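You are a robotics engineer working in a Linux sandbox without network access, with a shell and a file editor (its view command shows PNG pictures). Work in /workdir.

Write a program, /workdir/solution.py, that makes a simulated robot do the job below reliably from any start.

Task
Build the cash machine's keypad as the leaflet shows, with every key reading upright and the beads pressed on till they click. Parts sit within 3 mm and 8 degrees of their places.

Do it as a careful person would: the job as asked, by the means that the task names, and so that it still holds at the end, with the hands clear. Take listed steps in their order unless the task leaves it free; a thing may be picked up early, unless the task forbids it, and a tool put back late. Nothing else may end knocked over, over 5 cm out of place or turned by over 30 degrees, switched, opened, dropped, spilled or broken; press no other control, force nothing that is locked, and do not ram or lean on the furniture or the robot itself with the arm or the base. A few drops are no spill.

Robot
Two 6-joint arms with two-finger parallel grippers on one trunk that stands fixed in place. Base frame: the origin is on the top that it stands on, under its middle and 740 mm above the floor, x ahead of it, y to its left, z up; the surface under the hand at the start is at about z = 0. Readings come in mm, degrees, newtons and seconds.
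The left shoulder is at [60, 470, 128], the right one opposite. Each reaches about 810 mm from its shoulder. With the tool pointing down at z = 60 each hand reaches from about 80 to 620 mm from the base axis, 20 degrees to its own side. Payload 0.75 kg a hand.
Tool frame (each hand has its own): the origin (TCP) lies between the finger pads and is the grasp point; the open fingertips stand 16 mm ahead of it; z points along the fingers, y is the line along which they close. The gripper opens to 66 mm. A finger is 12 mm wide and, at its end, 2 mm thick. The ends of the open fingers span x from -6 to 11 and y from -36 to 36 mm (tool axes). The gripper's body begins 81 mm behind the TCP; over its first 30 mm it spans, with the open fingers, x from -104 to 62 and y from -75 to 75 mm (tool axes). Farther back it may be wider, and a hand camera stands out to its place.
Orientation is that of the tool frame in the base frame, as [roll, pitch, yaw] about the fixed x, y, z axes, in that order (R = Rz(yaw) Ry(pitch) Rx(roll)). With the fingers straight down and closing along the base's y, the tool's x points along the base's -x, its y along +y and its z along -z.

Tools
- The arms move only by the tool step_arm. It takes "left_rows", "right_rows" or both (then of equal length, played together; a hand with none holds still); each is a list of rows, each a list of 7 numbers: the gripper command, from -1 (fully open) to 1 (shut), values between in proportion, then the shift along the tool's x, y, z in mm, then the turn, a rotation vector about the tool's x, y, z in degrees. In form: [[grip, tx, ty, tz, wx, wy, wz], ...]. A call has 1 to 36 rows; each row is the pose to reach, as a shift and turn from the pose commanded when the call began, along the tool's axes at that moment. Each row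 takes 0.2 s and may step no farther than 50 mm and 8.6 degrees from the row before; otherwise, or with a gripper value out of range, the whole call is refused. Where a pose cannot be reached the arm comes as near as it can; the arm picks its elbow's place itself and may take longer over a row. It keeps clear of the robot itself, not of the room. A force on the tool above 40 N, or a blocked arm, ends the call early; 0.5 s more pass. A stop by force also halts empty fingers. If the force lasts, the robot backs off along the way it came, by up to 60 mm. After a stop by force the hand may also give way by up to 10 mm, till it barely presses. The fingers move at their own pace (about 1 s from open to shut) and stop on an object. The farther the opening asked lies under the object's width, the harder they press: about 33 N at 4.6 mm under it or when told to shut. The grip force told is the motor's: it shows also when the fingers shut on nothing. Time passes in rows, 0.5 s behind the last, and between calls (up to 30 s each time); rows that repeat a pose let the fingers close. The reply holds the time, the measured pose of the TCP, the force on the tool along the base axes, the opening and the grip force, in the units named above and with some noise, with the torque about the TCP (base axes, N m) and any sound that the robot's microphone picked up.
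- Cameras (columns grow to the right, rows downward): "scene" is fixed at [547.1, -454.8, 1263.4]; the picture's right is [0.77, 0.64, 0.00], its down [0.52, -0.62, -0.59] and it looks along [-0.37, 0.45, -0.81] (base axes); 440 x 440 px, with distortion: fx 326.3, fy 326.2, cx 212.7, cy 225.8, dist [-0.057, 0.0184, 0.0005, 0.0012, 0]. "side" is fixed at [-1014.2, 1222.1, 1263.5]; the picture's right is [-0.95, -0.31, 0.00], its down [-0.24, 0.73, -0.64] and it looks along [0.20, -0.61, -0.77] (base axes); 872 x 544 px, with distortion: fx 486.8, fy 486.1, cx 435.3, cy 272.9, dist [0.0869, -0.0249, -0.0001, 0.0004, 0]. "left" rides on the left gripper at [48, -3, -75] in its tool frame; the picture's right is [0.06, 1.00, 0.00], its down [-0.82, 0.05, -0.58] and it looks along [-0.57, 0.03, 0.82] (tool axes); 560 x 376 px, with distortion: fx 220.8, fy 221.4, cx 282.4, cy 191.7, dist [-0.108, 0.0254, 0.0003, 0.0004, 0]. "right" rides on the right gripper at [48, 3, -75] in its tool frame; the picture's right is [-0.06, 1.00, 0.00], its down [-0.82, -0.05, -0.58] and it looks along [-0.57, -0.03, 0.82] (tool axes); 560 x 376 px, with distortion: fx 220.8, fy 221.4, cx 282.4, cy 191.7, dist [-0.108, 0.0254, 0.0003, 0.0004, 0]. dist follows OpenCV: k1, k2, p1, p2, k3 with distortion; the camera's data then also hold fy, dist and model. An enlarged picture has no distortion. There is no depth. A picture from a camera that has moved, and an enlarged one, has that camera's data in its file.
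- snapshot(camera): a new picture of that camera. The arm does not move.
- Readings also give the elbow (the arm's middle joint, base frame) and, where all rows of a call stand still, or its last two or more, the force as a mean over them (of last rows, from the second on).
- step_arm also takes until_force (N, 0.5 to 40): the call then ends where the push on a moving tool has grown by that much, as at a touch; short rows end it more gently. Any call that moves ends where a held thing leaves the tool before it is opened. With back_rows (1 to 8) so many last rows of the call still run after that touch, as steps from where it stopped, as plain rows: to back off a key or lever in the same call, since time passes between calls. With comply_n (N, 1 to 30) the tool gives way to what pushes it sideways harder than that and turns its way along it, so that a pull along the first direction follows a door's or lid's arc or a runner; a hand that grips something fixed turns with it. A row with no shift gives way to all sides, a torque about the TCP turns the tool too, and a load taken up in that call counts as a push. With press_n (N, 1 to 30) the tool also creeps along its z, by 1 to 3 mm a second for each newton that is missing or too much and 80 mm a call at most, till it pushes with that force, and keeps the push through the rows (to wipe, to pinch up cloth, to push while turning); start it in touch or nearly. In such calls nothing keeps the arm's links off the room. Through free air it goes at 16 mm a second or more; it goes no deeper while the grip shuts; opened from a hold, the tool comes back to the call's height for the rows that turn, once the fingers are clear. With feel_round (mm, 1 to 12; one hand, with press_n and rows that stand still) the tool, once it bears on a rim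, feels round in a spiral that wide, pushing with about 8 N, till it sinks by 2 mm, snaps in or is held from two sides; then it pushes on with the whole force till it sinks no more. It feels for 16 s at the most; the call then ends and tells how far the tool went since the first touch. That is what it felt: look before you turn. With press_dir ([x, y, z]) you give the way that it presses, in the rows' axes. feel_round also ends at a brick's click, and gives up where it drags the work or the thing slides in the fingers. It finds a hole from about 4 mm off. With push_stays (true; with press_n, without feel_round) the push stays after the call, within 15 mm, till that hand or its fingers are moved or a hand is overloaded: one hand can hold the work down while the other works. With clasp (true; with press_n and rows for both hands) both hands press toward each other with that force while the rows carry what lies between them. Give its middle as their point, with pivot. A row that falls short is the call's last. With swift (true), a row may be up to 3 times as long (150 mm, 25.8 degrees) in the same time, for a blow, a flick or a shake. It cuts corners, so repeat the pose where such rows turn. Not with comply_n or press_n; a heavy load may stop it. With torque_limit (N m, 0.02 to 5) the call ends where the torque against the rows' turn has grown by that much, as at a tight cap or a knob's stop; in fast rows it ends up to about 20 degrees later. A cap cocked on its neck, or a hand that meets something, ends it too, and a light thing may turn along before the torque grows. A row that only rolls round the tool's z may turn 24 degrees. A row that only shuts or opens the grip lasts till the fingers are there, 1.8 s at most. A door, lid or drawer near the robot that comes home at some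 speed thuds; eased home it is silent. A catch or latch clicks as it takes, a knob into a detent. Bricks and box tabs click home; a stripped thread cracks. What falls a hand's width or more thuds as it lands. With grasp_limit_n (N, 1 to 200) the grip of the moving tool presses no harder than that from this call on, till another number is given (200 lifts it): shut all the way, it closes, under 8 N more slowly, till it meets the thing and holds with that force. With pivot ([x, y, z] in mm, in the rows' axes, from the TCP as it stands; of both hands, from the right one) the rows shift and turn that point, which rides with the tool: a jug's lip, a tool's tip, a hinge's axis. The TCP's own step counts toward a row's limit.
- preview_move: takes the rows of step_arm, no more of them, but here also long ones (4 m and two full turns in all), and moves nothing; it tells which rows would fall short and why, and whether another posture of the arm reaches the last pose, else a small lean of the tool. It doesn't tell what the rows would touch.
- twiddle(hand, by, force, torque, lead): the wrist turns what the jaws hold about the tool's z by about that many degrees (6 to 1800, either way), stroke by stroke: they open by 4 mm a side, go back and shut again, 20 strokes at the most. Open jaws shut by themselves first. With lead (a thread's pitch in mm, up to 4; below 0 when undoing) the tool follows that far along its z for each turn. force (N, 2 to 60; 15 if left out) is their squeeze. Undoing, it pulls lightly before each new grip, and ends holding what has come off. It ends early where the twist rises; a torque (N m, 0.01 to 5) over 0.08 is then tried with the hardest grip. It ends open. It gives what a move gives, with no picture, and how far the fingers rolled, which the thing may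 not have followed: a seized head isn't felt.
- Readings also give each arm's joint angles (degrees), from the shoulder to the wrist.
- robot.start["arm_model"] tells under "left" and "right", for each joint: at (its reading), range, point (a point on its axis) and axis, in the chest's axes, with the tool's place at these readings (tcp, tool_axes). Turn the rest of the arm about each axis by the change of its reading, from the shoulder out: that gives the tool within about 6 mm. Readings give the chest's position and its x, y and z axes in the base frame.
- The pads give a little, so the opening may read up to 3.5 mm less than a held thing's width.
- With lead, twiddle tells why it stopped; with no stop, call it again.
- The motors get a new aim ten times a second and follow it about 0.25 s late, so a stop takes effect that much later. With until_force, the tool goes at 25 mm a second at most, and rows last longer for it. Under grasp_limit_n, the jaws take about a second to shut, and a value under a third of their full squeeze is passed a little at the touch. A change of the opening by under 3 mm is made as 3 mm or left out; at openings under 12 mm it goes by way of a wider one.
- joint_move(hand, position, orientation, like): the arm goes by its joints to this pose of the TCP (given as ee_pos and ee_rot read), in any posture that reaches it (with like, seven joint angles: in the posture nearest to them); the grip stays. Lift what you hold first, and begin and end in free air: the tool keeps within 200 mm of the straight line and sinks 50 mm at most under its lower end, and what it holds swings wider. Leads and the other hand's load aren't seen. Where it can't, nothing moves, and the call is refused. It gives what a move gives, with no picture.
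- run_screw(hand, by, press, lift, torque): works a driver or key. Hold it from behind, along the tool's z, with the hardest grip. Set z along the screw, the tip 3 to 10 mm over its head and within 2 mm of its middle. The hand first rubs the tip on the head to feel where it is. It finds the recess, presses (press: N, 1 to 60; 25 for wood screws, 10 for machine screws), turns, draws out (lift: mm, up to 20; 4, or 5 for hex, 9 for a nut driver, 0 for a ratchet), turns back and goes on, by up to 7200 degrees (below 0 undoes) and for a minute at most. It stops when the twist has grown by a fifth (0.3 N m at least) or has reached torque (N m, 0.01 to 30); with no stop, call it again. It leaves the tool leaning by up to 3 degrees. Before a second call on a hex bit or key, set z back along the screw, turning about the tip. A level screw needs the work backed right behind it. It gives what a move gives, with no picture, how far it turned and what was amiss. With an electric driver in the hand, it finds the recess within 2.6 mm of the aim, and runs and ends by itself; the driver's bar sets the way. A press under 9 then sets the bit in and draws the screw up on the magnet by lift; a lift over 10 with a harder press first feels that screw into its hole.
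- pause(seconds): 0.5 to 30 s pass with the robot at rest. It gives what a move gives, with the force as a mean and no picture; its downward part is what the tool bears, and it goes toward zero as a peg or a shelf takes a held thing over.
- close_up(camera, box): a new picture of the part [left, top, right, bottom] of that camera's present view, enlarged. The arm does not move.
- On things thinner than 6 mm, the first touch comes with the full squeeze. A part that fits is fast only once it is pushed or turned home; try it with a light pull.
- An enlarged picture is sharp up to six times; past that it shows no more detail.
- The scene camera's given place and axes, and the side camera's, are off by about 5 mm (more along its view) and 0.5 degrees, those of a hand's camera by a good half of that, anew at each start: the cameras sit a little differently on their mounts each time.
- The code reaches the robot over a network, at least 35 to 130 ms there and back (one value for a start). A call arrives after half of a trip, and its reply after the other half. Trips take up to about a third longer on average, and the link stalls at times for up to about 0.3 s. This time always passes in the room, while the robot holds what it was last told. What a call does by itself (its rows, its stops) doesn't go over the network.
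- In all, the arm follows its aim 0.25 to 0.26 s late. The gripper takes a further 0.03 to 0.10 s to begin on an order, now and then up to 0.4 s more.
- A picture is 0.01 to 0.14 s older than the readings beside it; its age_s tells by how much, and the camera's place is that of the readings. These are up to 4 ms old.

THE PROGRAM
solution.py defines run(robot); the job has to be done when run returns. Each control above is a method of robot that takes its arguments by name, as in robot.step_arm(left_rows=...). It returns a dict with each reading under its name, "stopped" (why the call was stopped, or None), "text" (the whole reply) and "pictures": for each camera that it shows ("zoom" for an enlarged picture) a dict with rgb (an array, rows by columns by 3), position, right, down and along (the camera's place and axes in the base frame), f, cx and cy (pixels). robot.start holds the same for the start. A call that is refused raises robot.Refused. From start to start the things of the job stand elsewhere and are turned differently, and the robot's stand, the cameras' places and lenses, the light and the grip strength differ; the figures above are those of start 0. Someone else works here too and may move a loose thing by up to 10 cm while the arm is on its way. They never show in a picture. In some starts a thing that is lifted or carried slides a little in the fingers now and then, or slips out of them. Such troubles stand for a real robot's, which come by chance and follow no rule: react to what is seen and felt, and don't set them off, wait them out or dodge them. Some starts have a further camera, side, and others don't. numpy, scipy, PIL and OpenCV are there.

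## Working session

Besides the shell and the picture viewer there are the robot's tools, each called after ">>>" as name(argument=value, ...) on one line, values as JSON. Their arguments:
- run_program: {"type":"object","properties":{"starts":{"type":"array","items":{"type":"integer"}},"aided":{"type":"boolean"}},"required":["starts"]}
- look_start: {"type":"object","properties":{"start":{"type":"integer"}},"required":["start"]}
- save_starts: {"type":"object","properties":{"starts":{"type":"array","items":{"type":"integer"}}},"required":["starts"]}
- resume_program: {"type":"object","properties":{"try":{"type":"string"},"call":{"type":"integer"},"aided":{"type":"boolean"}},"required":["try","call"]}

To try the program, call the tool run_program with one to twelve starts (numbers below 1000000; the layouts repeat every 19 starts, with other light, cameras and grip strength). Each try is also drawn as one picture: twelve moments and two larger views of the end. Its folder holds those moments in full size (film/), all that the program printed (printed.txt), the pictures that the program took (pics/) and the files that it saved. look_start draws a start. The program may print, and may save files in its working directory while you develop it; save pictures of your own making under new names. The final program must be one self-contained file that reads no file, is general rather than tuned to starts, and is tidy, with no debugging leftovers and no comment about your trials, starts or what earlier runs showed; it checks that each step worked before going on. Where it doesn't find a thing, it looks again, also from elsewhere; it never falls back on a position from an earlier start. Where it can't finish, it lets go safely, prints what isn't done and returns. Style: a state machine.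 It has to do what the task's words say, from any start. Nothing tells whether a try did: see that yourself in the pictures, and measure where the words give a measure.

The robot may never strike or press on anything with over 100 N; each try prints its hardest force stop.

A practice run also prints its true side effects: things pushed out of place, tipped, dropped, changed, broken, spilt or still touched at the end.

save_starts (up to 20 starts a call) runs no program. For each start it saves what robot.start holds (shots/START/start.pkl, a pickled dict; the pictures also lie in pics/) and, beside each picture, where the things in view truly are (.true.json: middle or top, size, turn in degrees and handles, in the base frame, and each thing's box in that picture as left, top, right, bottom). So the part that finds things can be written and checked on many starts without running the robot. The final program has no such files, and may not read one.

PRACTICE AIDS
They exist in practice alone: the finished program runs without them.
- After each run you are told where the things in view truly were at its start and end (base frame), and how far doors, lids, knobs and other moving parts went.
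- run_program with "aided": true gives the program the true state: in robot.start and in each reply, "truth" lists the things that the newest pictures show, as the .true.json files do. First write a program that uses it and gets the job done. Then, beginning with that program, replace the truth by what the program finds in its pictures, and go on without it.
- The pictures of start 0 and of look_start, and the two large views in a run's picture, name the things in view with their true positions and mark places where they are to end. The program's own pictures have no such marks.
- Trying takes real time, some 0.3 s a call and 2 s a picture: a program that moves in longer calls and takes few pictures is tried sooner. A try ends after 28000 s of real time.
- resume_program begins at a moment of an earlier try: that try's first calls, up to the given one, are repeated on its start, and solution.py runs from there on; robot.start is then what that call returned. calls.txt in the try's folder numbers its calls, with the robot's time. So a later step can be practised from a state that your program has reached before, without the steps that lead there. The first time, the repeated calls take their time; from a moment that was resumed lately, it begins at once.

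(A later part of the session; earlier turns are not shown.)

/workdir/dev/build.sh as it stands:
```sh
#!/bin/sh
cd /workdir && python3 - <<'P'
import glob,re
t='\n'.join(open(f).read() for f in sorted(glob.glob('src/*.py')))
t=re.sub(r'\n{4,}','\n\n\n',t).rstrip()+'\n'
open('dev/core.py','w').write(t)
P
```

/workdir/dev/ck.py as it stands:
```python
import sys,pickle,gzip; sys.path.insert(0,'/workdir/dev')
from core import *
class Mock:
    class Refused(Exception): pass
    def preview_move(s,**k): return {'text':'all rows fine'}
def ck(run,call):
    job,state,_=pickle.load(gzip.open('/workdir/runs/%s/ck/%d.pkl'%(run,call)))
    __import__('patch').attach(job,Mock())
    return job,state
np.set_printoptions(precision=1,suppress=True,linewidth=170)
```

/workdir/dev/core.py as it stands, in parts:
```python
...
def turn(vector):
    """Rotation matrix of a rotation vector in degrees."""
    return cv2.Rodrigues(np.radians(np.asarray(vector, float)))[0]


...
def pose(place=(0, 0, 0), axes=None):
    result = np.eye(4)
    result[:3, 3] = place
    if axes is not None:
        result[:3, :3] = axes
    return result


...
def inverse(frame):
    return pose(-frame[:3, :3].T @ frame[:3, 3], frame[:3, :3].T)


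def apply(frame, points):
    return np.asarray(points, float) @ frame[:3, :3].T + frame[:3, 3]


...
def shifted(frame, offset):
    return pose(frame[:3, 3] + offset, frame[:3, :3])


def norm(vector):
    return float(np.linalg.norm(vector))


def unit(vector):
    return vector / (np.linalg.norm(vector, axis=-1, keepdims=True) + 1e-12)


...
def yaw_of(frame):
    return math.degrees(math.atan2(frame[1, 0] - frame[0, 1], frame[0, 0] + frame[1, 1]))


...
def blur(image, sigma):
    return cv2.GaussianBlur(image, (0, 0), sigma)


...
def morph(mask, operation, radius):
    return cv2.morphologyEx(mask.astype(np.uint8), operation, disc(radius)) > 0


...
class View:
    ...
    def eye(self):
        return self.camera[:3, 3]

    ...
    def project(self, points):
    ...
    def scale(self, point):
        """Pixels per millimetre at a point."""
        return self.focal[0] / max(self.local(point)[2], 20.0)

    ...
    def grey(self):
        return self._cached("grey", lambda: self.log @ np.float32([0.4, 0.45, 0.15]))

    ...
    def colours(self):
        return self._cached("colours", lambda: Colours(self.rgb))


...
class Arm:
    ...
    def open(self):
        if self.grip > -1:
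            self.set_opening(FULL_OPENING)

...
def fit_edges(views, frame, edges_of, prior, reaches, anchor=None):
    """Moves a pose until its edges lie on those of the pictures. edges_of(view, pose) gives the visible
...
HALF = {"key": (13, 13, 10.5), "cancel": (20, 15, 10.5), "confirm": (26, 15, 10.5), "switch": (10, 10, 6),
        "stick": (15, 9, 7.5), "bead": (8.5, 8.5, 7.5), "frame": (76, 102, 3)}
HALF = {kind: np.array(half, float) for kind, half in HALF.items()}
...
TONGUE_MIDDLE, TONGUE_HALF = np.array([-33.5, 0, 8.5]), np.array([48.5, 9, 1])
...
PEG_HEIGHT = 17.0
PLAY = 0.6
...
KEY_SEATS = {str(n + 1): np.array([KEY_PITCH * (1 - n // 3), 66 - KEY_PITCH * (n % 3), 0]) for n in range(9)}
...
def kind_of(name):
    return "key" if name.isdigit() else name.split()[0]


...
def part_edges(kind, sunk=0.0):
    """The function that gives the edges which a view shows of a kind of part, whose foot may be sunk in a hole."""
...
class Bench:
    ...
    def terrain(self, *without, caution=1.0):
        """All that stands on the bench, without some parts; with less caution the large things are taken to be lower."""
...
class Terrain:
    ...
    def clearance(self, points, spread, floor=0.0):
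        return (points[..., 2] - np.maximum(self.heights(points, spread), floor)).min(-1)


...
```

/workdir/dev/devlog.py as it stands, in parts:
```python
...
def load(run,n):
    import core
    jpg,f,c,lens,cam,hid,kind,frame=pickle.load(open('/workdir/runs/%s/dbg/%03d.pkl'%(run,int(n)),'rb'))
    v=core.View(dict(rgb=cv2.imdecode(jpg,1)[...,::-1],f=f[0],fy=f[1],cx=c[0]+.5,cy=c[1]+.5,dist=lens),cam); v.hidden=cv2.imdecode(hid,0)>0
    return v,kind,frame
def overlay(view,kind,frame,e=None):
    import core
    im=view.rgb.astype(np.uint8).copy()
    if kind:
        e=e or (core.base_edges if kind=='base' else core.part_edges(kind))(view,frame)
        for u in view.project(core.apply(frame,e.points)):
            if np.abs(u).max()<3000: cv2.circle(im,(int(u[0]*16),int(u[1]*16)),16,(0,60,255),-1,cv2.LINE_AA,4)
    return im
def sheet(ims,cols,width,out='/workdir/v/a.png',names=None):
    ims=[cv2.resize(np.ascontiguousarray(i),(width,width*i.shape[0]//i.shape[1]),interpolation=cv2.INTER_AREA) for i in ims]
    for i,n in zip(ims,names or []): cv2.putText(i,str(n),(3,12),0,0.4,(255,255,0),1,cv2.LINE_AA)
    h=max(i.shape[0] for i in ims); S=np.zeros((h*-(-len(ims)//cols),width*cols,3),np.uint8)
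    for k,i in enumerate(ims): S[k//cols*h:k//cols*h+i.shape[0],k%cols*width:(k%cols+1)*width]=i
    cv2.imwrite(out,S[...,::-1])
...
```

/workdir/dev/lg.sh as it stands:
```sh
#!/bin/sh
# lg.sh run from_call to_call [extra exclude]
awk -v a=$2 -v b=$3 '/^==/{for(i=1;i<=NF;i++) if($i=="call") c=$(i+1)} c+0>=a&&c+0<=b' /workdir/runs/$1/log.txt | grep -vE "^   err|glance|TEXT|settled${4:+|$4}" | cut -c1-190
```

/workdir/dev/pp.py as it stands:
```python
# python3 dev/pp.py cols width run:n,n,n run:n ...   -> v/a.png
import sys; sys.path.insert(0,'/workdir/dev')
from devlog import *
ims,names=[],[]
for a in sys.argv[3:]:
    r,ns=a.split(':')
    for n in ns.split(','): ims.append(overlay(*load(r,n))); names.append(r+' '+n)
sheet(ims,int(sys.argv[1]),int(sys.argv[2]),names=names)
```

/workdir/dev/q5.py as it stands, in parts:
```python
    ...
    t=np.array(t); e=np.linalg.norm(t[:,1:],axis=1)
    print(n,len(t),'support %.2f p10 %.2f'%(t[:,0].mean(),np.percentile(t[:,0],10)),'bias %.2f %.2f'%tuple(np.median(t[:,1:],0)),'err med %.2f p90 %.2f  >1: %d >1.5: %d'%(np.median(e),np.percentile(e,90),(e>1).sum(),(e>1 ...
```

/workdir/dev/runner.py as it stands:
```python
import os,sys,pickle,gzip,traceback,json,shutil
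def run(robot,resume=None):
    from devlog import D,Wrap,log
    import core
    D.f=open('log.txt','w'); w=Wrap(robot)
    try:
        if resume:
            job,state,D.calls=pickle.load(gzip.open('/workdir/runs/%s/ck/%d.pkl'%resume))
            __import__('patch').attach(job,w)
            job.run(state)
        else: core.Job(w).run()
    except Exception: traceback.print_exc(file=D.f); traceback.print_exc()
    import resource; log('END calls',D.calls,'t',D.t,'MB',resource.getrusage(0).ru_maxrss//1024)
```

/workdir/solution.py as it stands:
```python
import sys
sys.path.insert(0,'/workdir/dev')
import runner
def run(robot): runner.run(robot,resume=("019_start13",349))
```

>>> resume_program(try="019_start13", call=349)

```text
start 13: the program ran to its end; ended at 1365 s after 669 calls; force stops 0; side effects: none; picture: runs/021_start13/film.png
truly, at the start (base frame, mm): push switch middle [354.0, 42.0, 16.0], turned -174.0 degrees; spring stick middle [406.0, 115.0, 16.0], turned -90.0 degrees; key frame middle [400.0, -365.0, 23.0], turned -90.0 degrees; number one key middle [314.0, 291.0, 15.0], turned 34.0 degrees; number two key middle [160.0, -334.0, 11.0], turned 56.0 degrees; number three key middle [326.0, 126.0, 19.0], turned 179.0 degrees; number four key middle [504.0, 212.0, 16.0], turned 52.0 degrees; number five key middle [199.0, -472.0, 11.0], turned -87.0 degrees; number six key middle [432.0, 253.0, 19.0], turned -139.0 degrees; number seven key middle [200.0, -213.0, 14.0], turned 51.0 degrees; number eight key middle [233.0, 145.0, 19.0], turned -86.0 degrees; number nine key middle [479.0, 24.0, 19.0], turned 59.0 degrees; cancel key middle [339.0, 189.0, 19.0], turned -118.0 degrees; confirm key middle [210.0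, -428.0, 17.0], turned -86.0 degrees; red bead middle [509.0, -63.0, 8.0], turned 95.0 degrees; red bead middle [510.0, -160.0, 8.0], turned -178.0 degrees
truly, at the end (base frame, mm): spring stick middle [329.0, -165.0, 22.0], turned -90.0 degrees; key frame middle [331.0, -110.0, 35.0], turned -90.0 degrees; number one key middle [369.0, -44.0, 43.0], turned -90.0 degrees; number two key middle [369.0, -82.0, 43.0], turned -90.0 degrees; number three key middle [368.0, -120.0, 43.0], turned -90.0 degrees; number four key middle [331.0, -43.0, 43.0], turned -90.0 degrees; number five key middle [331.0, -82.0, 43.0], turned -90.0 degrees; number six key middle [331.0, -120.0, 43.0], turned -90.0 degrees; number seven key middle [292.0, -43.0, 43.0], turned -90.0 degrees; number eight key middle [293.0, -82.0, 43.0], turned -90.0 degrees; number nine key middle [293.0, -119.0, 43.0], turned -90.0 degrees; cancel key middle [362.0, -166.0, 41.0], turned -90.0 degrees; confirm key middle [305.0, -166.0, 41.0], turned -90.0 degrees; red bead middle [331.0, -201.0, 46.0], turned -84.0 degrees; red bead middle [269.0, -19.0, 46.0], turned 80.0 degrees; red bead middle [393.0, -19.0, 46.0], turned -137.0 degrees
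The keypad is built.
```

```bash
cd /workdir; sh dev/lg.sh 021_start13 349 560 "pic|plate|refit|in hand|miss" | cut -c1-150 | head -90; grep -c TROUBLE runs/021_start13/log.txt
```

```text
== SEAT bead 3 call 349 t 0 cpu 0
   down [-0.2 0.2 -0.0 -1.2 -0.6 -1.2] [1.8 1.8 6.0]
== PRESS bead 3 call 358 t 490 cpu 2
   pushed 32 [3.8 2.9 28.4] False [-0.0 -0.2 0.2 -0.2 -0.1 -3.3]
== CHECK bead 3 call 368 t 503 cpu 2
CHECK bead 3 0 [-5.2 1.4 1.3 0.6 -0.1 0.3]
== DIAGNOSE bead 3 call 370 t 503 cpu 3
   narrow end -0.10
== CHOOSE bead 3 call 375 t 514 cpu 4
 move bead 3 right [277.3 -279.6 16.4] cost 74.25 lean -140.00 40.00 gaps 5 7 caution 1.00
== PICK bead 3 call 375 t 514 cpu 5
   at grasp [-0.1 -0.0 0.3 -0.8 -0.1 0.4]
   shut 15.00 17
== STAGE bead 3 call 386 t 532 cpu 6
   staged [0.2 0.1 -0.2 -0.2 1.0 1.3]
== CHOOSE bead 3 call 394 t 547 cpu 6
 move bead 3 right [277.3 -279.6 17.4] cost 50.97 lean -60.00 29.82 gaps 7 7 caution 1.00
== PICK bead 3 call 394 t 547 cpu 8
   at grasp [-0.1 0.1 0.2 0.4 -0.7 -0.5]
   shut 15.60 17
== STAGE bead 3 call 405 t 562 cpu 8
   staged [0.2 0.2 0.2 0.0 1.4 0.8]
== CHOOSE bead 3 call 413 t 576 cpu 9
 move bead 3 right final cost 2.00 lean 0.00 0.00 gaps 7 5 caution 1.00
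== PICK bead 3 call 413 t 576 cpu 10
   at grasp [-0.2 0.1 -0.0 0.6 -0.3 -0.3]
   shut 15.60 17
== SEAT bead 3 call 424 t 589 cpu 11
   down [-0.1 0.1 0.3 -0.9 -0.9 -1.3] [0.3 -0.5 8.6]
== PRESS bead 3 call 431 t 599 cpu 11
   SOUND ['heard: snap']
   pushed 24 [-0.2 -0.2 14.9] True [-0.1 -0.2 -0.0 -0.2 0.3 -3.6]
== CHECK bead 3 call 438 t 608 cpu 11
CHECK bead 3 0 [3.1 -0.1 -1.8 0.6 0.7 -0.4]
== CHOOSE bead 3 call 440 t 608 cpu 12
 move 1 left final cost 44.67 lean -30.00 17.39 gaps 7 7 caution 1.00
== PICK 1 call 440 t 608 cpu 13
   read 1 0.98
   at grasp [-0.1 -0.1 0.1 0.2 -0.8 0.2]
   shut 24.80 26.00
== SEAT 1 call 453 t 630 cpu 14
   down [-0.2 0.5 0.1 -0.7 1.0 -0.2] [5.0 -14.3 2.0]
== CHECK 1 call 464 t 647 cpu 14
CHECK 1 0 [-0.0 -0.0 -0.2 0.4 0.5 0.1]
== CHOOSE 1 call 466 t 647 cpu 15
 move 2 right final cost 0.75 lean 0.00 0.00 gaps 7 7 caution 1.00
== PICK 2 call 490 t 647 cpu 16
 identify [161.7 -333.7 10.0]
   shapes []
   shapes []
== CHOOSE 2 call 508 t 681 cpu 18
== SURVEY 2 call 508 t 681 cpu 18
 identify [162.0 -254.0 10.0]
  found key 2 [160.3 -254.2 10.5] yaw 136.40 tilt 0.00
== CHOOSE 2 call 547 t 730 cpu 22
 move 2 right final cost 0.08 lean 0.00 0.00 gaps 7 7 caution 1.00
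== PICK 2 call 547 t 730 cpu 22
   read 2 0.98
   at grasp [-0.1 -0.1 -0.0 -0.5 -0.0 0.3]
   shut 24.80 26.00
== SEAT 2 call 558 t 745 cpu 23
   down [0.3 -0.3 -0.0 0.6 0.2 0.5] [6.2 7.5 2.7]
0
```

```bash
cd /workdir; cat > dev/final.sh <<'E'
#!/bin/sh
# builds the self-contained solution.py
cd /workdir && sh dev/build.sh && grep -v '#dbg$' dev/core.py > solution.py && python3 -c "import ast;ast.parse(open('solution.py').read())" && grep -nE "log\(|show\(|checkpoint|dbg" solution.py | grep -v "np.log\|math.log"; wc solution.py
E
sh dev/final.sh
```

```text
256:    def log(self):
  2465  14447 120406 solution.py
```

>>> save_starts(starts=[61,80,99,118,137,66,85,104,123,142])

```text
start 61: the simulator could not run this start; take another
start 80: the simulator could not run this start; take another
start 99: the simulator could not run this start; take another
start 118: the simulator could not run this start; take another
start 137: the simulator could not run this start; take another
start 66: the simulator could not run this start; take another
shots/85: start.pkl, pics/000_scene.true.json, pics/000_right.true.json, pics/000_left.true.json, pics/000_side.true.json
shots/104: start.pkl, pics/000_scene.true.json, pics/000_right.true.json, pics/000_left.true.json, pics/000_side.true.json
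shots/123: start.pkl, pics/000_scene.true.json, pics/000_right.true.json, pics/000_left.true.json, pics/000_side.true.json
start 142: the simulator could not run this start; take another
```

```bash
cd /workdir; for d in runs/01[4-9]_start*; do [ -f $d/log.txt ] && grep -H -E "STOPPED|recover " $d/log.txt | cut -c1-200; done | head -30; sh dev/lg.sh 019_start16 100 175 "plate|miss" | cut -c1-140 | head -60
```

```text
runs/019_start16/log.txt:   STOPPED stopped in row 8 (right hand): the held thing left the tool; the commanded pose is now the measured one
runs/019_start16/log.txt:   recover 0.30 [368.6 -97.7 51.7]
runs/019_start2/log.txt:   recover 28.90 [258.7 -111.3 51.7]
runs/019_start3/log.txt:   recover 15.70 [449.5 -130.1 37.2]
runs/019_start6/log.txt:   STOPPED stopped in row 6 (right hand): the held thing left the tool; the commanded pose is now the measured one
runs/019_start6/log.txt:   recover 0.00 [357.2 -264.9 45.2]
== CHOOSE None call 117 t 172 cpu 32
 move switch right final cost 24.62 lean -20.00 20.00 gaps 7 4 caution 1.00
== PICK switch call 117 t 172 cpu 32
   refit switch 0.96 1.00 0.94 [-0.2 0.5 0.2 0.3 0.6 -1.0]
      pic 22 call 123
   at grasp [-0.0 -0.1 -0.0 -0.5 0.1 0.5]
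   shut 18.70 20.00
   refit switch 0.95 1.00 0.87 [0.2 0.3 0.1 0.1 0.0 0.0]
      pic 23 call 131
   in hand [-0.4 0.1 0.0 -0.2 -0.1 0.5]
== SEAT switch call 131 t 196 cpu 33
   refit switch 0.98 1.00 0.89 [-0.1 -0.3 -0.1 0.0 0.1 -0.1]
      pic 24 call 137
   in hand [-0.6 0.0 0.3 -0.1 -0.2 0.6]
      pic 25 call 137
   down [0.0 0.2 0.3 -0.1 -0.2 0.4] [1.8 2.7 4.7]
== CHECK switch call 143 t 217 cpu 34
      pic 26 call 145
   refit switch 0.94 1.00 0.94 [1.3 -0.2 -0.5 0.2 0.3 -0.5]
      pic 27 call 145
CHECK switch 0 [1.3 -0.2 -0.5 0.2 0.3 -0.5]
== CHOOSE switch call 145 t 217 cpu 34
 move stick left [429.7 -37.3 15.5] cost 43.02 lean -20.00 18.96 gaps 7 7 caution 1.00
== PICK stick call 145 t 217 cpu 35
   refit stick 0.91 0.76 0.98 [-1.5 -0.2 0.2 1.2 -3.8 -0.7]
      pic 28 call 150
   at grasp [-0.0 -0.2 -0.1 0.5 -0.2 0.3]
   shut 16.70 18
   refit stick 0.89 0.73 0.99 [0.5 0.1 0.5 0.3 -1.7 -0.3]
      pic 29 call 158
   in hand [-0.2 0.5 -0.5 -1.2 -0.1 1.0]
== STAGE stick call 158 t 240 cpu 36
   refit stick 0.89 0.72 0.98 [0.2 0.0 0.0 0.1 -0.1 -0.0]
      pic 30 call 163
   in hand [-0.3 0.7 -0.4 -1.4 -0.1 1.1]
   staged [-0.2 -0.0 0.0 0.1 -0.5 0.1]
== CHOOSE stick call 167 t 252 cpu 36
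 move stick right final cost 5.65 lean 0.00 0.00 gaps 7 5 caution 1.00
== PICK stick call 167 t 252 cpu 36
      pic 31 call 171
   refit stick 0.93 0.62 0.96 [0.0 1.3 0.0 -1.5 1.0 0.7]
      pic 32 call 172
   at grasp [0.1 0.0 -0.0 0.4 0.7 1.8]
   shut 16.70 18
      pic 33 call 179
   refit stick 0.91 0.56 0.99 [0.9 0.5 0.2 -3.9 6.6 0.7]
      pic 34 call 180
   in hand [-0.0 0.9 -0.2 7.0 -0.1 1.2]
```

```bash
cd /workdir; sh dev/lg.sh 019_start16 180 230 "plate|miss" | cut -c1-140 | head -24; python3 dev/pp.py 3 420 019_start16:34,35,36,37,38,39; ls runs/019_start16/film | head -20
```

```text
== SEAT stick call 180 t 272 cpu 37
   STOPPED stopped in row 8 (right hand): the held thing left the tool; the commanded pose is now the measured one
TROUBLE a move of the right arm was cut short
== RECOVER stick call 182 t 278 cpu 38
   recover 0.30 [368.6 -97.7 51.7]
 identify [368.6 -97.7 18.0]
      pic 35 call 188
      pic 36 call 192
   shapes []
      pic 37 call 195
   shapes []
== CHOOSE stick call 195 t 299 cpu 44
== SURVEY stick call 195 t 299 cpu 44
 identify [330.0 110.0 18.0]
  found key 9 [295.4 110.3 18.5] yaw -104.57 tilt 0.00
      pic 38 call 235
  found key 9 [295.4 110.2 18.5] yaw -104.67 tilt 0.00
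      pic 39 call 240
   shapes []
  found key 9 [295.4 110.2 18.5] yaw -104.64 tilt 0.00
      pic 40 call 244
   shapes []
 identify [319.5 -167.8 44.0]
      pic 41 call 248
00_0s.png
01_49s.png
02_86s.png
03_150s.png
04_242s.png
05_382s.png
06_534s.png
07_758s.png
08_940s.png
09_1158s.png
10_1358s.png
11_1664s.png
```

View /workdir/v/a.png

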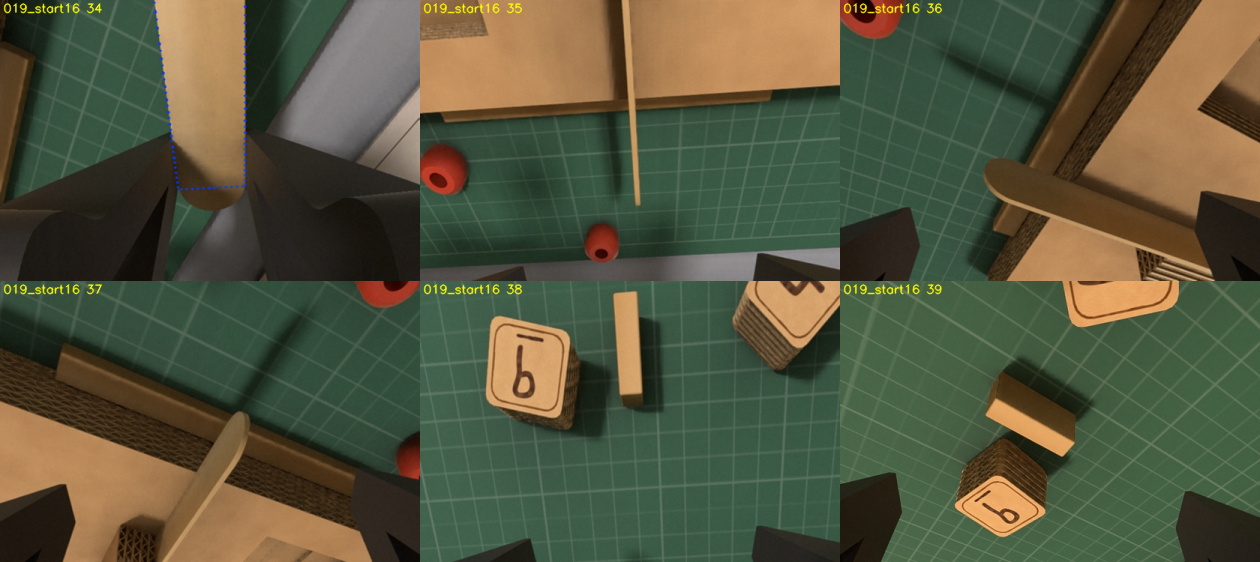

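```bash
cd /workdir; python3 dev/pp.py 3 420 019_start16:28,29,30,32,33,34
```

```text
(no output)
```

View /workdir/v/a.png

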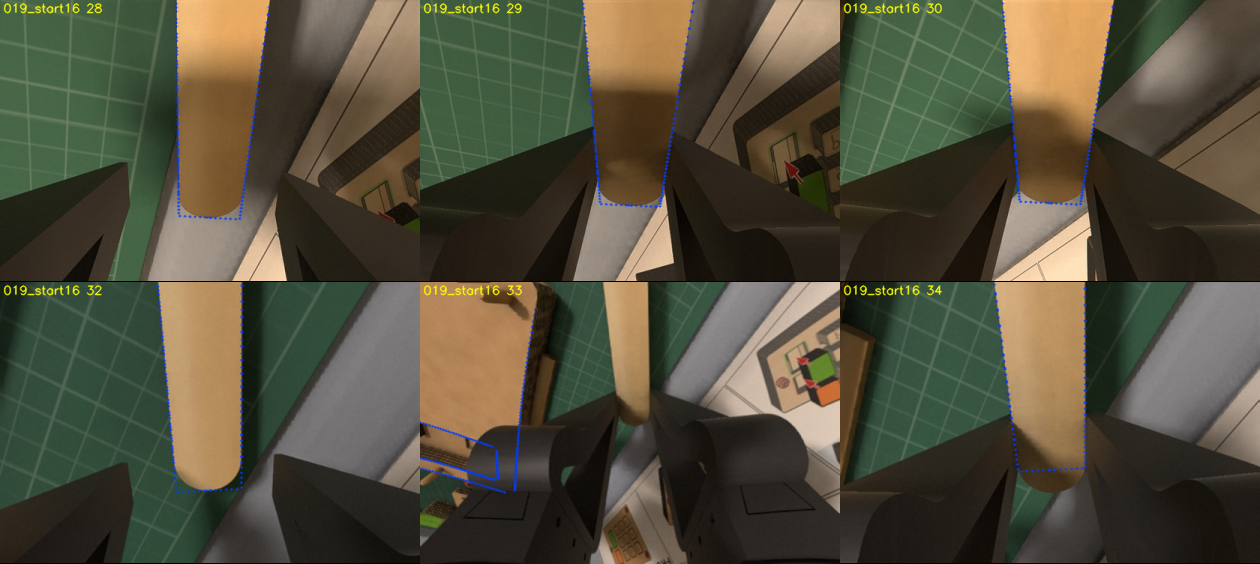

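```bash
cd /workdir/dev; cat > q13.py <<'E'
import sys,pickle,re,glob; sys.path.insert(0,'/workdir/dev')
from devlog import *
from core import *
out=[]
for d in sorted(glob.glob('/workdir/runs/019_start*')):
    run=d.split('/')[-1]
    for f in sorted(glob.glob(d+'/dbg/*.pkl')):
        t=pickle.load(open(f,'rb'))
        if t[6]=='stick':
            fr=t[7]; s=unit(apply(inverse(fr),t[4][:3,3])); out.append((run,int(f[-7:-4]),s))
pickle.dump(out,open('/tmp/sticks.pkl','wb'))
print(len(out))
sel=sorted(out,key=lambda o:-o[2][0]-0.7*abs(o[2][1]))[:12]
print([(r,n,s.round(1)) for r,n,s in sel])
sheet([overlay(*load(r,n)) for r,n,s in sel],4,350,names=[r[4:]+' %d'%n for r,n,s in sel])
E
python3 q13.py
```

```text
82
[('019_start14', 16, array([ 0.8, -0.1,  0.6])), ('019_start5', 55, array([ 0.8, -0.1,  0.7])), ('019_start5', 52, array([ 0.8, -0.1,  0.7])), ('019_start5', 44, array([ 0.7, -0.1,  0.7])), ('019_start5', 46, array([ 0.7, -0.1,  0.7])), ('019_start5', 49, array([ 0.7, -0.1,  0.7])), ('019_start5', 34, array([ 0. , -1. , -0.1])), ('019_start5', 33, array([ 0. , -1. ,  0.1])), ('019_start5', 35, array([ 0. , -1. , -0.1])), ('019_start5', 43, array([ 0.7, -0.1,  0.7])), ('019_start5', 59, array([ 0.7, -0.1,  0.7])), ('019_start5', 36, array([0.7, 0. , 0.8]))]
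```

View /workdir/v/a.png

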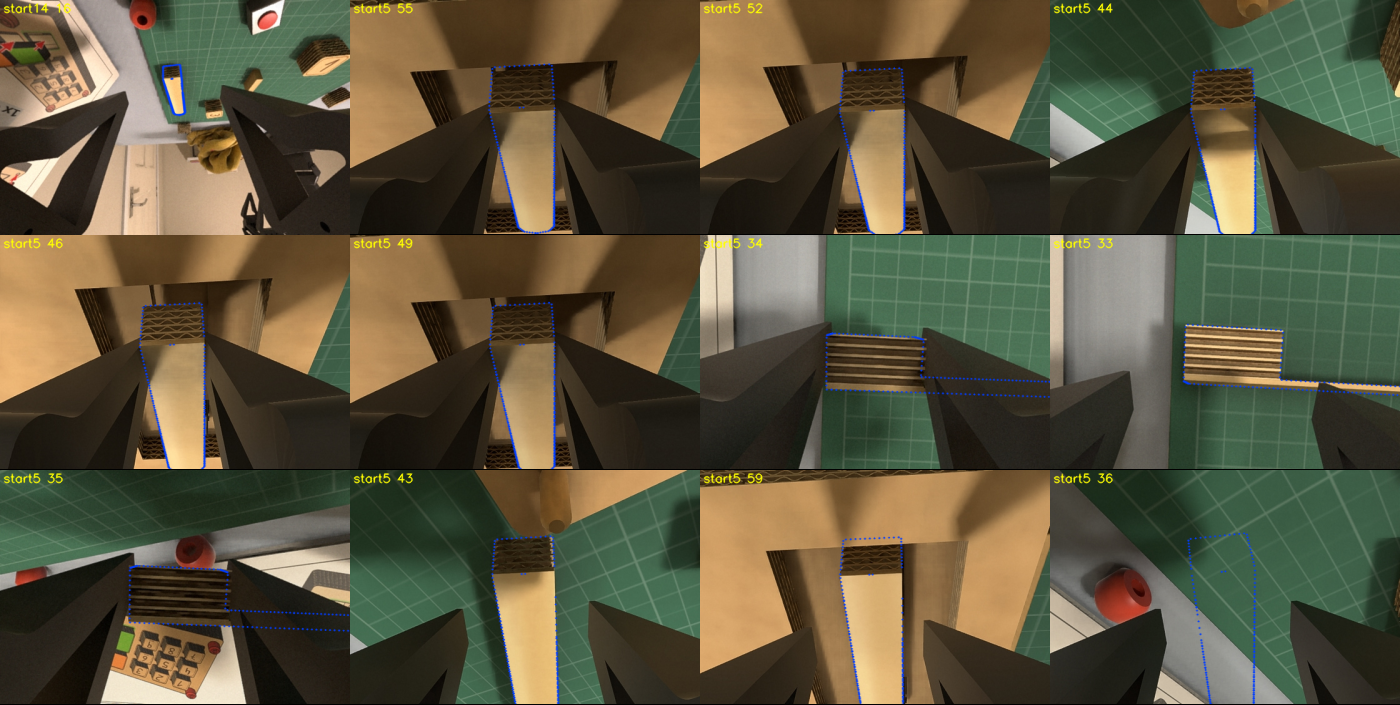

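```bash
cd /workdir; grep -n -B7 "found stick" runs/019_start16/log.txt | grep -v -E "err|glance" | cut -c1-140 | head; python3 - <<'E'
import pickle,re
S=pickle.load(open('/tmp/sticks.pkl','rb'))
first={}
for r,n,s in S: first.setdefault(r,n)
print(first)
import sys; sys.path.insert(0,'/workdir/dev')
from devlog import *
import core
ims=[]
for r,n in first.items():
    v,k,f=load(r,n); im=overlay(v,k,f); u=v.project(core.apply(f,core.TONGUE_MIDDLE)).astype(int)
    im=cv2.copyMakeBorder(im,100,100,100,100,cv2.BORDER_CONSTANT); ims.append(cv2.resize(im[u[1]+20:u[1]+180,u[0]+20:u[0]+180],None,fx=2,fy=2,interpolation=cv2.INTER_CUBIC))
sheet(ims,5,280,names=[r[4:] for r in first])
E
```

```text
76-      pic 13 call 77
79-      pic 14 call 80
80-   shapes [('stick', np.float64(0.48))]
81-      pic 15 call 80
82:  found stick stick [458.4 28.2 16.1] yaw -78.01 tilt 6.10
{'019_start1': 26, '019_start10': 16, '019_start13': 18, '019_start14': 16, '019_start16': 15, '019_start2': 25, '019_start3': 18, '019_start5': 23, '019_start6': 17, '019_start8': 22}
```

View /workdir/v/a.png

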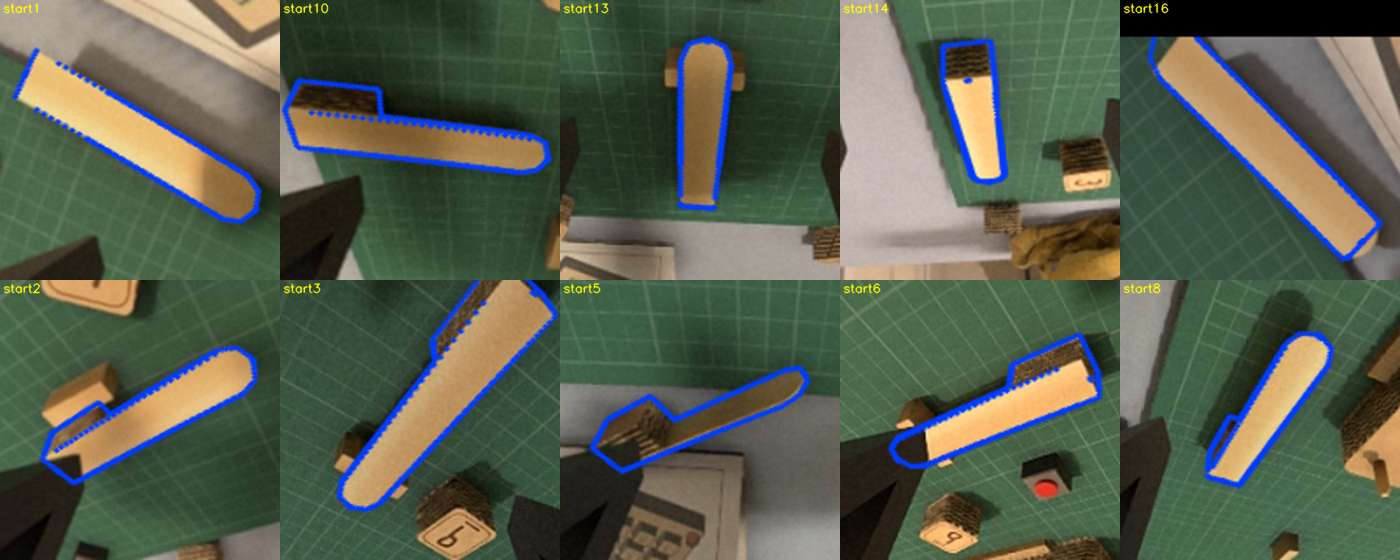

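```bash
cd /workdir/dev; cat > q14.py <<'E'
import sys,pickle; sys.path.insert(0,'/workdir/dev')
from devlog import *
from core import *
S=pickle.load(open('/tmp/sticks.pkl','rb'))
E=part_edges('stick')
def ends(v,f):
    e=E(v,f); return e[np.abs(e.points[:,0]+45)>29]
seen={}
for r,n,s in S:
    v,k,f=load(r,n)
    if v.lens is None or v.focal[0]>300: continue
    out=[]
    for t in (0*Z,180*Z,180*X,180*Y):
        g=f@pose(TONGUE_MIDDLE,turn(t))@pose(-TONGUE_MIDDLE)
        a=fit_edges([v],g,E,(4,4,3,3,3,3),(3,2,1.2,0.8,0.5)); b=fit_edges([v],a.pose,ends,(.1,)*6,(0.8,))
        out.append('%.2f/%.2f/%.1f'%(a.support,b.support,b.seen))
    print(r[4:],n,s.round(1),*out)
E
python3 q14.py; cd ..; for d in runs/019_start*; do echo $d $(grep "in hand" $d/log.txt | tr -d '[]' | awk '{m=sqrt($6^2+$7^2+$8^2); r=sqrt($3^2+$4^2+$5^2); if(m>2.6||r>4) printf "%.0fmm/%.0fdeg ",m,r}'); done
```

```text
start1 26 [-0.4  0.   0.9] 0.97/1.00/1.0 0.89/0.63/1.0 0.71/0.41/1.0 0.69/0.30/1.0
start10 16 [-0.3 -0.6  0.7] 0.80/0.78/1.0 0.75/0.62/1.0 0.82/0.63/0.8 0.76/0.56/1.0
start13 18 [-0.8  0.   0.6] 1.00/1.00/1.0 0.85/0.64/1.0 0.75/0.40/1.0 0.69/0.39/1.0
start14 16 [ 0.8 -0.1  0.6] 0.99/0.97/1.0 0.89/0.83/1.0 0.90/0.83/1.0 0.77/0.54/1.0
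start16 15 [0.1 0.1 1. ] 0.87/0.73/0.9 0.87/0.70/0.8 0.75/0.48/0.8 0.85/0.61/0.7
start2 25 [-0.6 -0.4  0.7] 0.85/0.85/0.7 0.73/0.59/0.8 0.89/0.72/0.6 0.82/0.64/0.8
start3 18 [0.2 0.4 0.9] 0.77/0.73/1.0 0.78/0.53/1.0 0.88/0.91/1.0 0.73/0.49/1.0
start5 23 [-0.7 -0.6 -0.3] 0.99/0.98/0.7 0.70/0.58/0.8 0.80/0.66/0.7 0.68/0.45/0.8
start5 42 [-0.6  0.1  0.8] 1.00/1.00/0.7 0.90/0.62/0.5 0.78/0.52/0.8 0.80/0.48/0.5
start6 17 [0.3 0.5 0.8] 0.85/0.89/0.8 0.73/0.52/0.5 0.88/0.82/0.8 0.86/0.60/0.5
start8 22 [-0.7 -0.2  0.6] 0.94/0.88/1.0 0.76/0.59/1.0 0.84/0.69/1.0 0.74/0.57/1.0
runs/019_start1 2mm/7deg 2mm/7deg
runs/019_start10
runs/019_start13 3mm/3deg 5mm/5deg 3mm/4deg 4mm/7deg 3mm/1deg 3mm/3deg 3mm/3deg
runs/019_start14 3mm/0deg 3mm/0deg 4mm/2deg 4mm/1deg 3mm/1deg 3mm/1deg
runs/019_start16 7mm/1deg
runs/019_start2 3mm/4deg 3mm/5deg 2mm/7deg 2mm/8deg 3mm/6deg 3mm/7deg
runs/019_start3 2mm/7deg 2mm/7deg 3mm/2deg 1mm/6deg 1mm/9deg 1mm/7deg 1mm/8deg
runs/019_start5 5mm/5deg 6mm/5deg 3mm/10deg 3mm/10deg 4mm/14deg 4mm/14deg 4mm/15deg 4mm/15deg 5mm/17deg 5mm/17deg 5mm/18deg 4mm/9deg 4mm/8deg 5mm/4deg 5mm/5deg
runs/019_start6 1mm/5deg 1mm/5deg 4mm/10deg 5mm/1deg 5mm/1deg
runs/019_start8 1mm/4deg 7mm/10deg 1mm/4deg 2mm/5deg 1mm/4deg 5mm/7deg 6mm/17deg 6mm/17deg
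```

```bash
cd /workdir; sed -n 1,125p src/c_view.py; sed -n 30,85p src/a_geom.py | grep -A1 "^def" | grep -v "^--"
```

```text
# ---------------------------------------------------------------- pictures

MAT_TOP = 8.0
GRID = 10.0


def camera_pose(picture):
    u, _, vt = np.linalg.svd(np.stack([picture["right"], picture["down"], picture["along"]], 1))
    return pose(picture["position"], u @ vt)


def blur(image, sigma):
    return cv2.GaussianBlur(image, (0, 0), sigma)


def disc(radius):
    size = 2 * max(1, int(round(radius))) + 1
    return cv2.getStructuringElement(cv2.MORPH_ELLIPSE, (size, size))


def morph(mask, operation, radius):
    return cv2.morphologyEx(mask.astype(np.uint8), operation, disc(radius)) > 0


def lookup(image, uv, outside=0.0):
    """Bilinear samples of an image at pixel positions of any shape."""
    points = np.asarray(uv, np.float32).reshape(-1, 2)
    count = len(points)
    padded = np.zeros((count // 512 + 1, 512, 2), np.float32)
    padded.reshape(-1, 2)[:count] = points
    values = cv2.remap(image, padded, None, cv2.INTER_LINEAR, borderValue=(outside,) * 4)
    return values.reshape(-1, *image.shape[2:])[:count].reshape(*np.shape(uv)[:-1], *image.shape[2:])


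class View:
    """A picture, the best known pose of its camera, and the pixels that the hand hides."""

    def __init__(self, picture, camera):
        self.rgb = picture["rgb"].astype(np.float32)
        self.shape = self.rgb.shape[:2]
        self.focal = np.array([picture["f"], picture.get("fy", picture["f"])])
        self.centre = np.array([picture["cx"], picture["cy"]]) - 0.5
        self.lens = np.array(picture.get("dist", np.zeros(5)), float)
        self.camera = camera
        self.hidden = np.zeros(self.shape, bool)
        self.registered = False
        self._cache = {}

    @property
    def eye(self):
        return self.camera[:3, 3]

    def local(self, points):
        return (np.asarray(points, float) - self.eye) @ self.camera[:3, :3]

    def project(self, points):
        local = self.local(points)
        xy = local[..., :2] / np.maximum(local[..., 2:], 1e-3)
        if self.lens.any():
            k1, k2, p1, p2, _ = self.lens
            x, y = np.moveaxis(np.clip(xy, -4, 4), -1, 0)
            r2 = x * x + y * y
            bend = 1 + k1 * r2 + k2 * r2 * r2
            xy = np.stack([x * bend + 2 * p1 * x * y + p2 * (r2 + 2 * x * x),
                           y * bend + p1 * (r2 + 2 * y * y) + 2 * p2 * x * y], -1)
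        return xy * self.focal + self.centre

    def rays(self, uv):
        """Camera-frame rays, with z = 1, through pixels."""
        uv = np.asarray(uv, float)
        matrix = np.array([[self.focal[0], 0, self.centre[0]], [0, self.focal[1], self.centre[1]], [0, 0, 1]])
        xy = cv2.undistortPointsIter(uv.reshape(-1, 1, 2), matrix, self.lens, None, None, (3, 20, 1e-6))
        return np.concatenate([xy.reshape(uv.shape), np.ones(uv.shape[:-1] + (1,))], -1)

    def scale(self, point):
        """Pixels per millimetre at a point."""
        return self.focal[0] / max(self.local(point)[2], 20.0)

    def free(self, uv, border=2):
        """Whether pixels lie in the picture and are not hidden."""
        inside = (uv >= border).all(-1) & (uv < np.array(self.shape[::-1]) - 1 - border).all(-1)
        column, row = np.moveaxis(np.where(inside[..., None], uv + 0.5, 0).astype(int), -1, 0)
        return inside & ~self.hidden[row, column]

    def cover(self, *hulls):
        """Mask of the pixels that convex bodies cover."""
        mask = np.zeros(self.shape, np.uint8)
        for points in hulls:
            local = self.local(points)
            points = points[local[:, 2] > 0.3 * np.linalg.norm(local, axis=1)]
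            if len(points) > 2:
                uv = np.clip(self.project(points), -4000, 4000)
                cv2.fillConvexPoly(mask, cv2.convexHull(np.round(uv).astype(np.int32)), 1)
        return mask > 0

    def masked(self, more):
        """The same view with more pixels hidden, or with none."""
        view = copy.copy(self)
        view.hidden = np.zeros(self.shape, bool) if more is None else self.hidden | more
        return view

    def _cached(self, name, make):
        if name not in self._cache:
            self._cache[name] = make()
        return self._cache[name]

    @property
    def log(self):
        return self._cached("log", lambda: np.log(self.rgb + 6))

    @property
    def grey(self):
        return self._cached("grey", lambda: self.log @ np.float32([0.4, 0.45, 0.15]))

    @property
    def colours(self):
        return self._cached("colours", lambda: Colours(self.rgb))


class Colours:
    """Masks of the colours on the bench, from the red and blue shares of each pixel."""

    def __init__(self, rgb):
        smooth = blur(rgb, 0.9)
def pose(place=(0, 0, 0), axes=None):
    result = np.eye(4)
def flat(x, y, z, yaw=0.0):
    return pose((x, y, z), turn(Z * yaw))
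def inverse(frame):
    return pose(-frame[:3, :3].T @ frame[:3, 3], frame[:3, :3].T)
def apply(frame, points):
    return np.asarray(points, float) @ frame[:3, :3].T + frame[:3, 3]
def nudged(frame, step):
    """The pose turned about its own origin by step[:3] and shifted by step[3:], in outer axes."""
def step_to(goal, start):
    """The step for which nudged(start, step) is goal."""
def shifted(frame, offset):
    return pose(frame[:3, 3] + offset, frame[:3, :3])
def norm(vector):
    return float(np.linalg.norm(vector))
def unit(vector):
    return vector / (np.linalg.norm(vector, axis=-1, keepdims=True) + 1e-12)
def angle(a, b):
    return math.degrees(math.acos(max(-1.0, min(1.0, float(unit(a) @ unit(b))))))
def yaw_of(frame):
    return math.degrees(math.atan2(frame[1, 0] - frame[0, 1], frame[0, 0] + frame[1, 1]))
def wrap(value, period=360.0):
    return (value + period / 2) % period - period / 2
```

```bash
cd /workdir; cat > src/g_search.py <<'E'

# ---------------------------------------------------------------- searching for card that has fallen on card

SLOPES = 8
FACES = [np.eye(3)] * 4 + [turn(way * 90) for way in (X, -X, Y, -Y)] + [turn(X * 180)]


@functools.cache
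def creases(kind):
    """Points on the edges of a part, taken as boxes; with each, its edge's direction and the normals of the faces there."""
    boxes = [(0 * Z, HALF[kind], True)] + [(TONGUE_MIDDLE, TONGUE_HALF, True)] * (kind == "stick")
    if kind == "frame":
        boxes += [(seat, np.r_[HALF[kind_of(name)][:2] + PLAY, 3], False) for name, seat in KEY_SEATS.items()]
    rows = []
    for (middle, half, solid), axis, a, b in itertools.product(boxes, range(3), (-1, 1), (-1, 1)):
        along, first, second = np.roll(np.eye(3), -axis, 0) * [[1], [a], [b]]
        count = round(half[axis] / (9 if kind == "frame" else 4.5))
        if solid or (first + second)[2] > 0:
            rows += [(middle + half * (share * along + first + second), along, *((first, second) if solid else (Z, Z)))
                     for share in (2 * np.arange(count) + 1) / max(count, 1) - 1]
    return np.moveaxis(np.array(rows), 1, 0)


def edge_distances(view, scale):
    """For each slope, how many millimetres each pixel is from an edge of that slope."""
    sigma = max(0.8, 0.35 * scale)
    layers = blur(view.grey[..., None] + 3 * (view.log - view.grey[..., None]), sigma)
    right, down = (cv2.Sobel(layers, -1, *order) * sigma for order in ((1, 0), (0, 1)))
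    edges = cv2.Canny((1000 * right).astype(np.int16), (1000 * down).astype(np.int16), 130, 260, L2gradient=True) > 0
    edges &= morph(~view.colours.mat, cv2.MORPH_DILATE, 2) & ~view.hidden
    normal = np.arctan2(blur(2 * (right * down).sum(-1), sigma), blur((right ** 2 - down ** 2).sum(-1), sigma)) / 2
    return np.array([cv2.distanceTransform((~edges | (np.abs(np.cos(normal - np.pi * k / SLOPES)) > 0.3)).astype(np.uint8),
                                           cv2.DIST_L2, 3) for k in range(SLOPES)]) / scale


def edge_gains(view, distances, scale, tolerance):
    """What an edge of a part wins on each pixel: much by a lone edge of its slope, nothing in a pattern, a loss on the mat."""
    near = np.exp(-0.5 * (distances / tolerance) ** 2)
    gains = near - np.array([blur(layer, 3 * tolerance * scale) for layer in near])
    gains[:, morph(view.colours.mat, cv2.MORPH_ERODE, tolerance * scale)] = -0.5
    gains[:, view.hidden] = 0
    return np.pad(gains, ((0, 0), (1, 1), (1, 1)))


def edge_scores(kind, views, gains, axes, places):
    """The mean gain of a part's visible edges, for many poses."""
    points, along, first, second = creases(kind)
    placed, ways = points @ axes.swapaxes(1, 2) + places[:, None], along @ axes.swapaxes(1, 2)
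    total, weight = 0, 0
    for view, gain in zip(views, gains):
        sight = (view.eye - places)[:, None] @ axes - points
        visible = ((sight * first).sum(-1) > 0) | ((sight * second).sum(-1) > 0)
        uv = view.project(placed)
        run = view.project(placed + ways) - uv
        slope = np.round(np.arctan2(run[..., 1], run[..., 0]) * SLOPES / np.pi).astype(int) % SLOPES
        column, row = np.moveaxis(np.clip(uv + 1.5, 0, np.array(view.shape[::-1]) + 1).astype(int), -1, 0)
        total, weight = total + (gain[slope, row, column] * visible).sum(1), weight + visible.sum(1)
    return total / weight


def fallen_poses(kind, views, terrain, around, reach):
    """Poses on the terrain, within reach of a given one, in which a part's edges match the views; the best first.
    Random poses are tried, then others ever closer round the best of them."""
    random, count = np.random.default_rng(0), 60000
    faces = np.array(FACES[:1] if kind == "frame" else FACES[:6] + FACES[8:] if kind == "stick" else FACES)
    spins = yaw_of(around) + np.where(random.random(count) < 0.6, random.normal(0, 15, count), random.uniform(0, 360, count))
    tilts = random.normal(0, 8 if kind == "frame" else 17, (count, 3)) * (1, 1, 0) * (random.random((count, 1)) < 0.7)
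    axes = (Rotation.from_rotvec(tilts, degrees=True) * Rotation.from_rotvec(spins[:, None] * Z, degrees=True)).as_matrix()
    axes = axes @ faces[random.integers(len(faces), size=count)]
    places = around[:3, 3] + random.normal(0, reach / 2, (count, 3)) * (1, 1, 0)
    scales = [view.scale(around[:3, 3]) for view in views]
    distances = [edge_distances(view, scale) for view, scale in zip(views, scales)]
    size = norm(creases(kind)[0].std(0))
    for tolerance in (4.0, 3.5, 3.0, 2.5, 2.0, 1.6, 1.3, 1.0):
        gains = [edge_gains(*arguments, tolerance) for arguments in zip(views, distances, scales)]
        scores = []
        for first in range(0, len(axes), 4000):
            some = np.s_[first:first + 4000]
            gap = terrain.clearance(creases(kind)[0] @ axes[some].swapaxes(1, 2) + places[some, None], 0)
            places[some, 2] -= gap if len(axes) == count else gap - gap.clip(-4, PEG_HEIGHT)
            scores += list(edge_scores(kind, views, gains, axes[some], places[some]))
        order = np.argsort(scores)[::-1]
        cells = np.round(np.c_[places, size * axes[:, :, 0], size * axes[:, :, 2]][order] / (3 * tolerance))
        best = order[np.sort(np.unique(cells, axis=0, return_index=True)[1])[:int(150 * tolerance)]]
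        found = [(scores[index], pose(places[index], axes[index])) for index in best]
        steps = random.normal(0, 0.7 * tolerance, (len(best), 24, 6)) * random.random((len(best), 24, 1)) * 1.5
        steps[:, 0] = 0
        axes = Rotation.from_rotvec(steps[..., :3].reshape(-1, 3) / size).as_matrix() @ axes[best].repeat(24, 0)
        places = places[best].repeat(24, 0) + steps[..., 3:].reshape(-1, 3)
    return found
E
sh dev/build.sh; cd dev; cat > q15.py <<'E'
from ck import *
from devlog import load,sheet,overlay
import time
job,_=ck('019_start16',182)
views=[load('019_start16',n)[0] for n in (35,36,37)]
T=job.bench.terrain(job.part); t=time.time()
F=fallen_poses('stick',views,T,shifted(job.hold.frame,(-40,0,0)),60); print(time.time()-t, job.hold.frame)
for s,f in F[:6]:
    fit=fit_edges(views,f,part_edges('stick'),(4,4,4,3,3,3),(2,1.2,.8,.5)); print('%.2f'%s,f[:3,3],f[:3,0],f[:3,2],'%.2f %.2f'%(fit.support,fit.seen))
ims=[overlay(v,'stick',F[0][1]) for v in views]
for v in views:
    d=edge_distances(v,v.scale(F[0][1][:3,3])); ims.append(np.repeat((d.min(0)==0)[...,None],3,2).astype(np.uint8)*255)
sheet(ims,3,420)
E
python3 q15.py
```

```text
14.667011499404907 [[  0.9   0.4   0.  368.6]
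 [ -0.4   0.9  -0.  -97.7]
 [ -0.    0.    1.   51.8]
 [  0.    0.    0.    1. ]]
0.15 [350.9 -84.5  39. ] [ 0.  1. -0.] [ 0.9 -0.   0.3] 0.58 0.88
0.14 [ 346.1 -121.9   49.1] [-0.1 -1.   0.2] [0.9 0.  0.4] 0.43 0.84
0.14 [ 350.3 -111.5   38.4] [-0.  1. -0.] [-0. -0. -1.] 0.63 0.68
0.14 [349.7 -84.5  39.3] [ 0.  1. -0.] [ 1.  -0.   0.3] 0.58 0.88
0.13 [ 341.1 -112.7   62.7] [-0.2 -0.9  0.5] [0.9 0.  0.4] 0.55 0.68
0.13 [ 350.1 -111.4   38.4] [-0.  1. -0.] [-0. -0. -1.] 0.57 0.68
```

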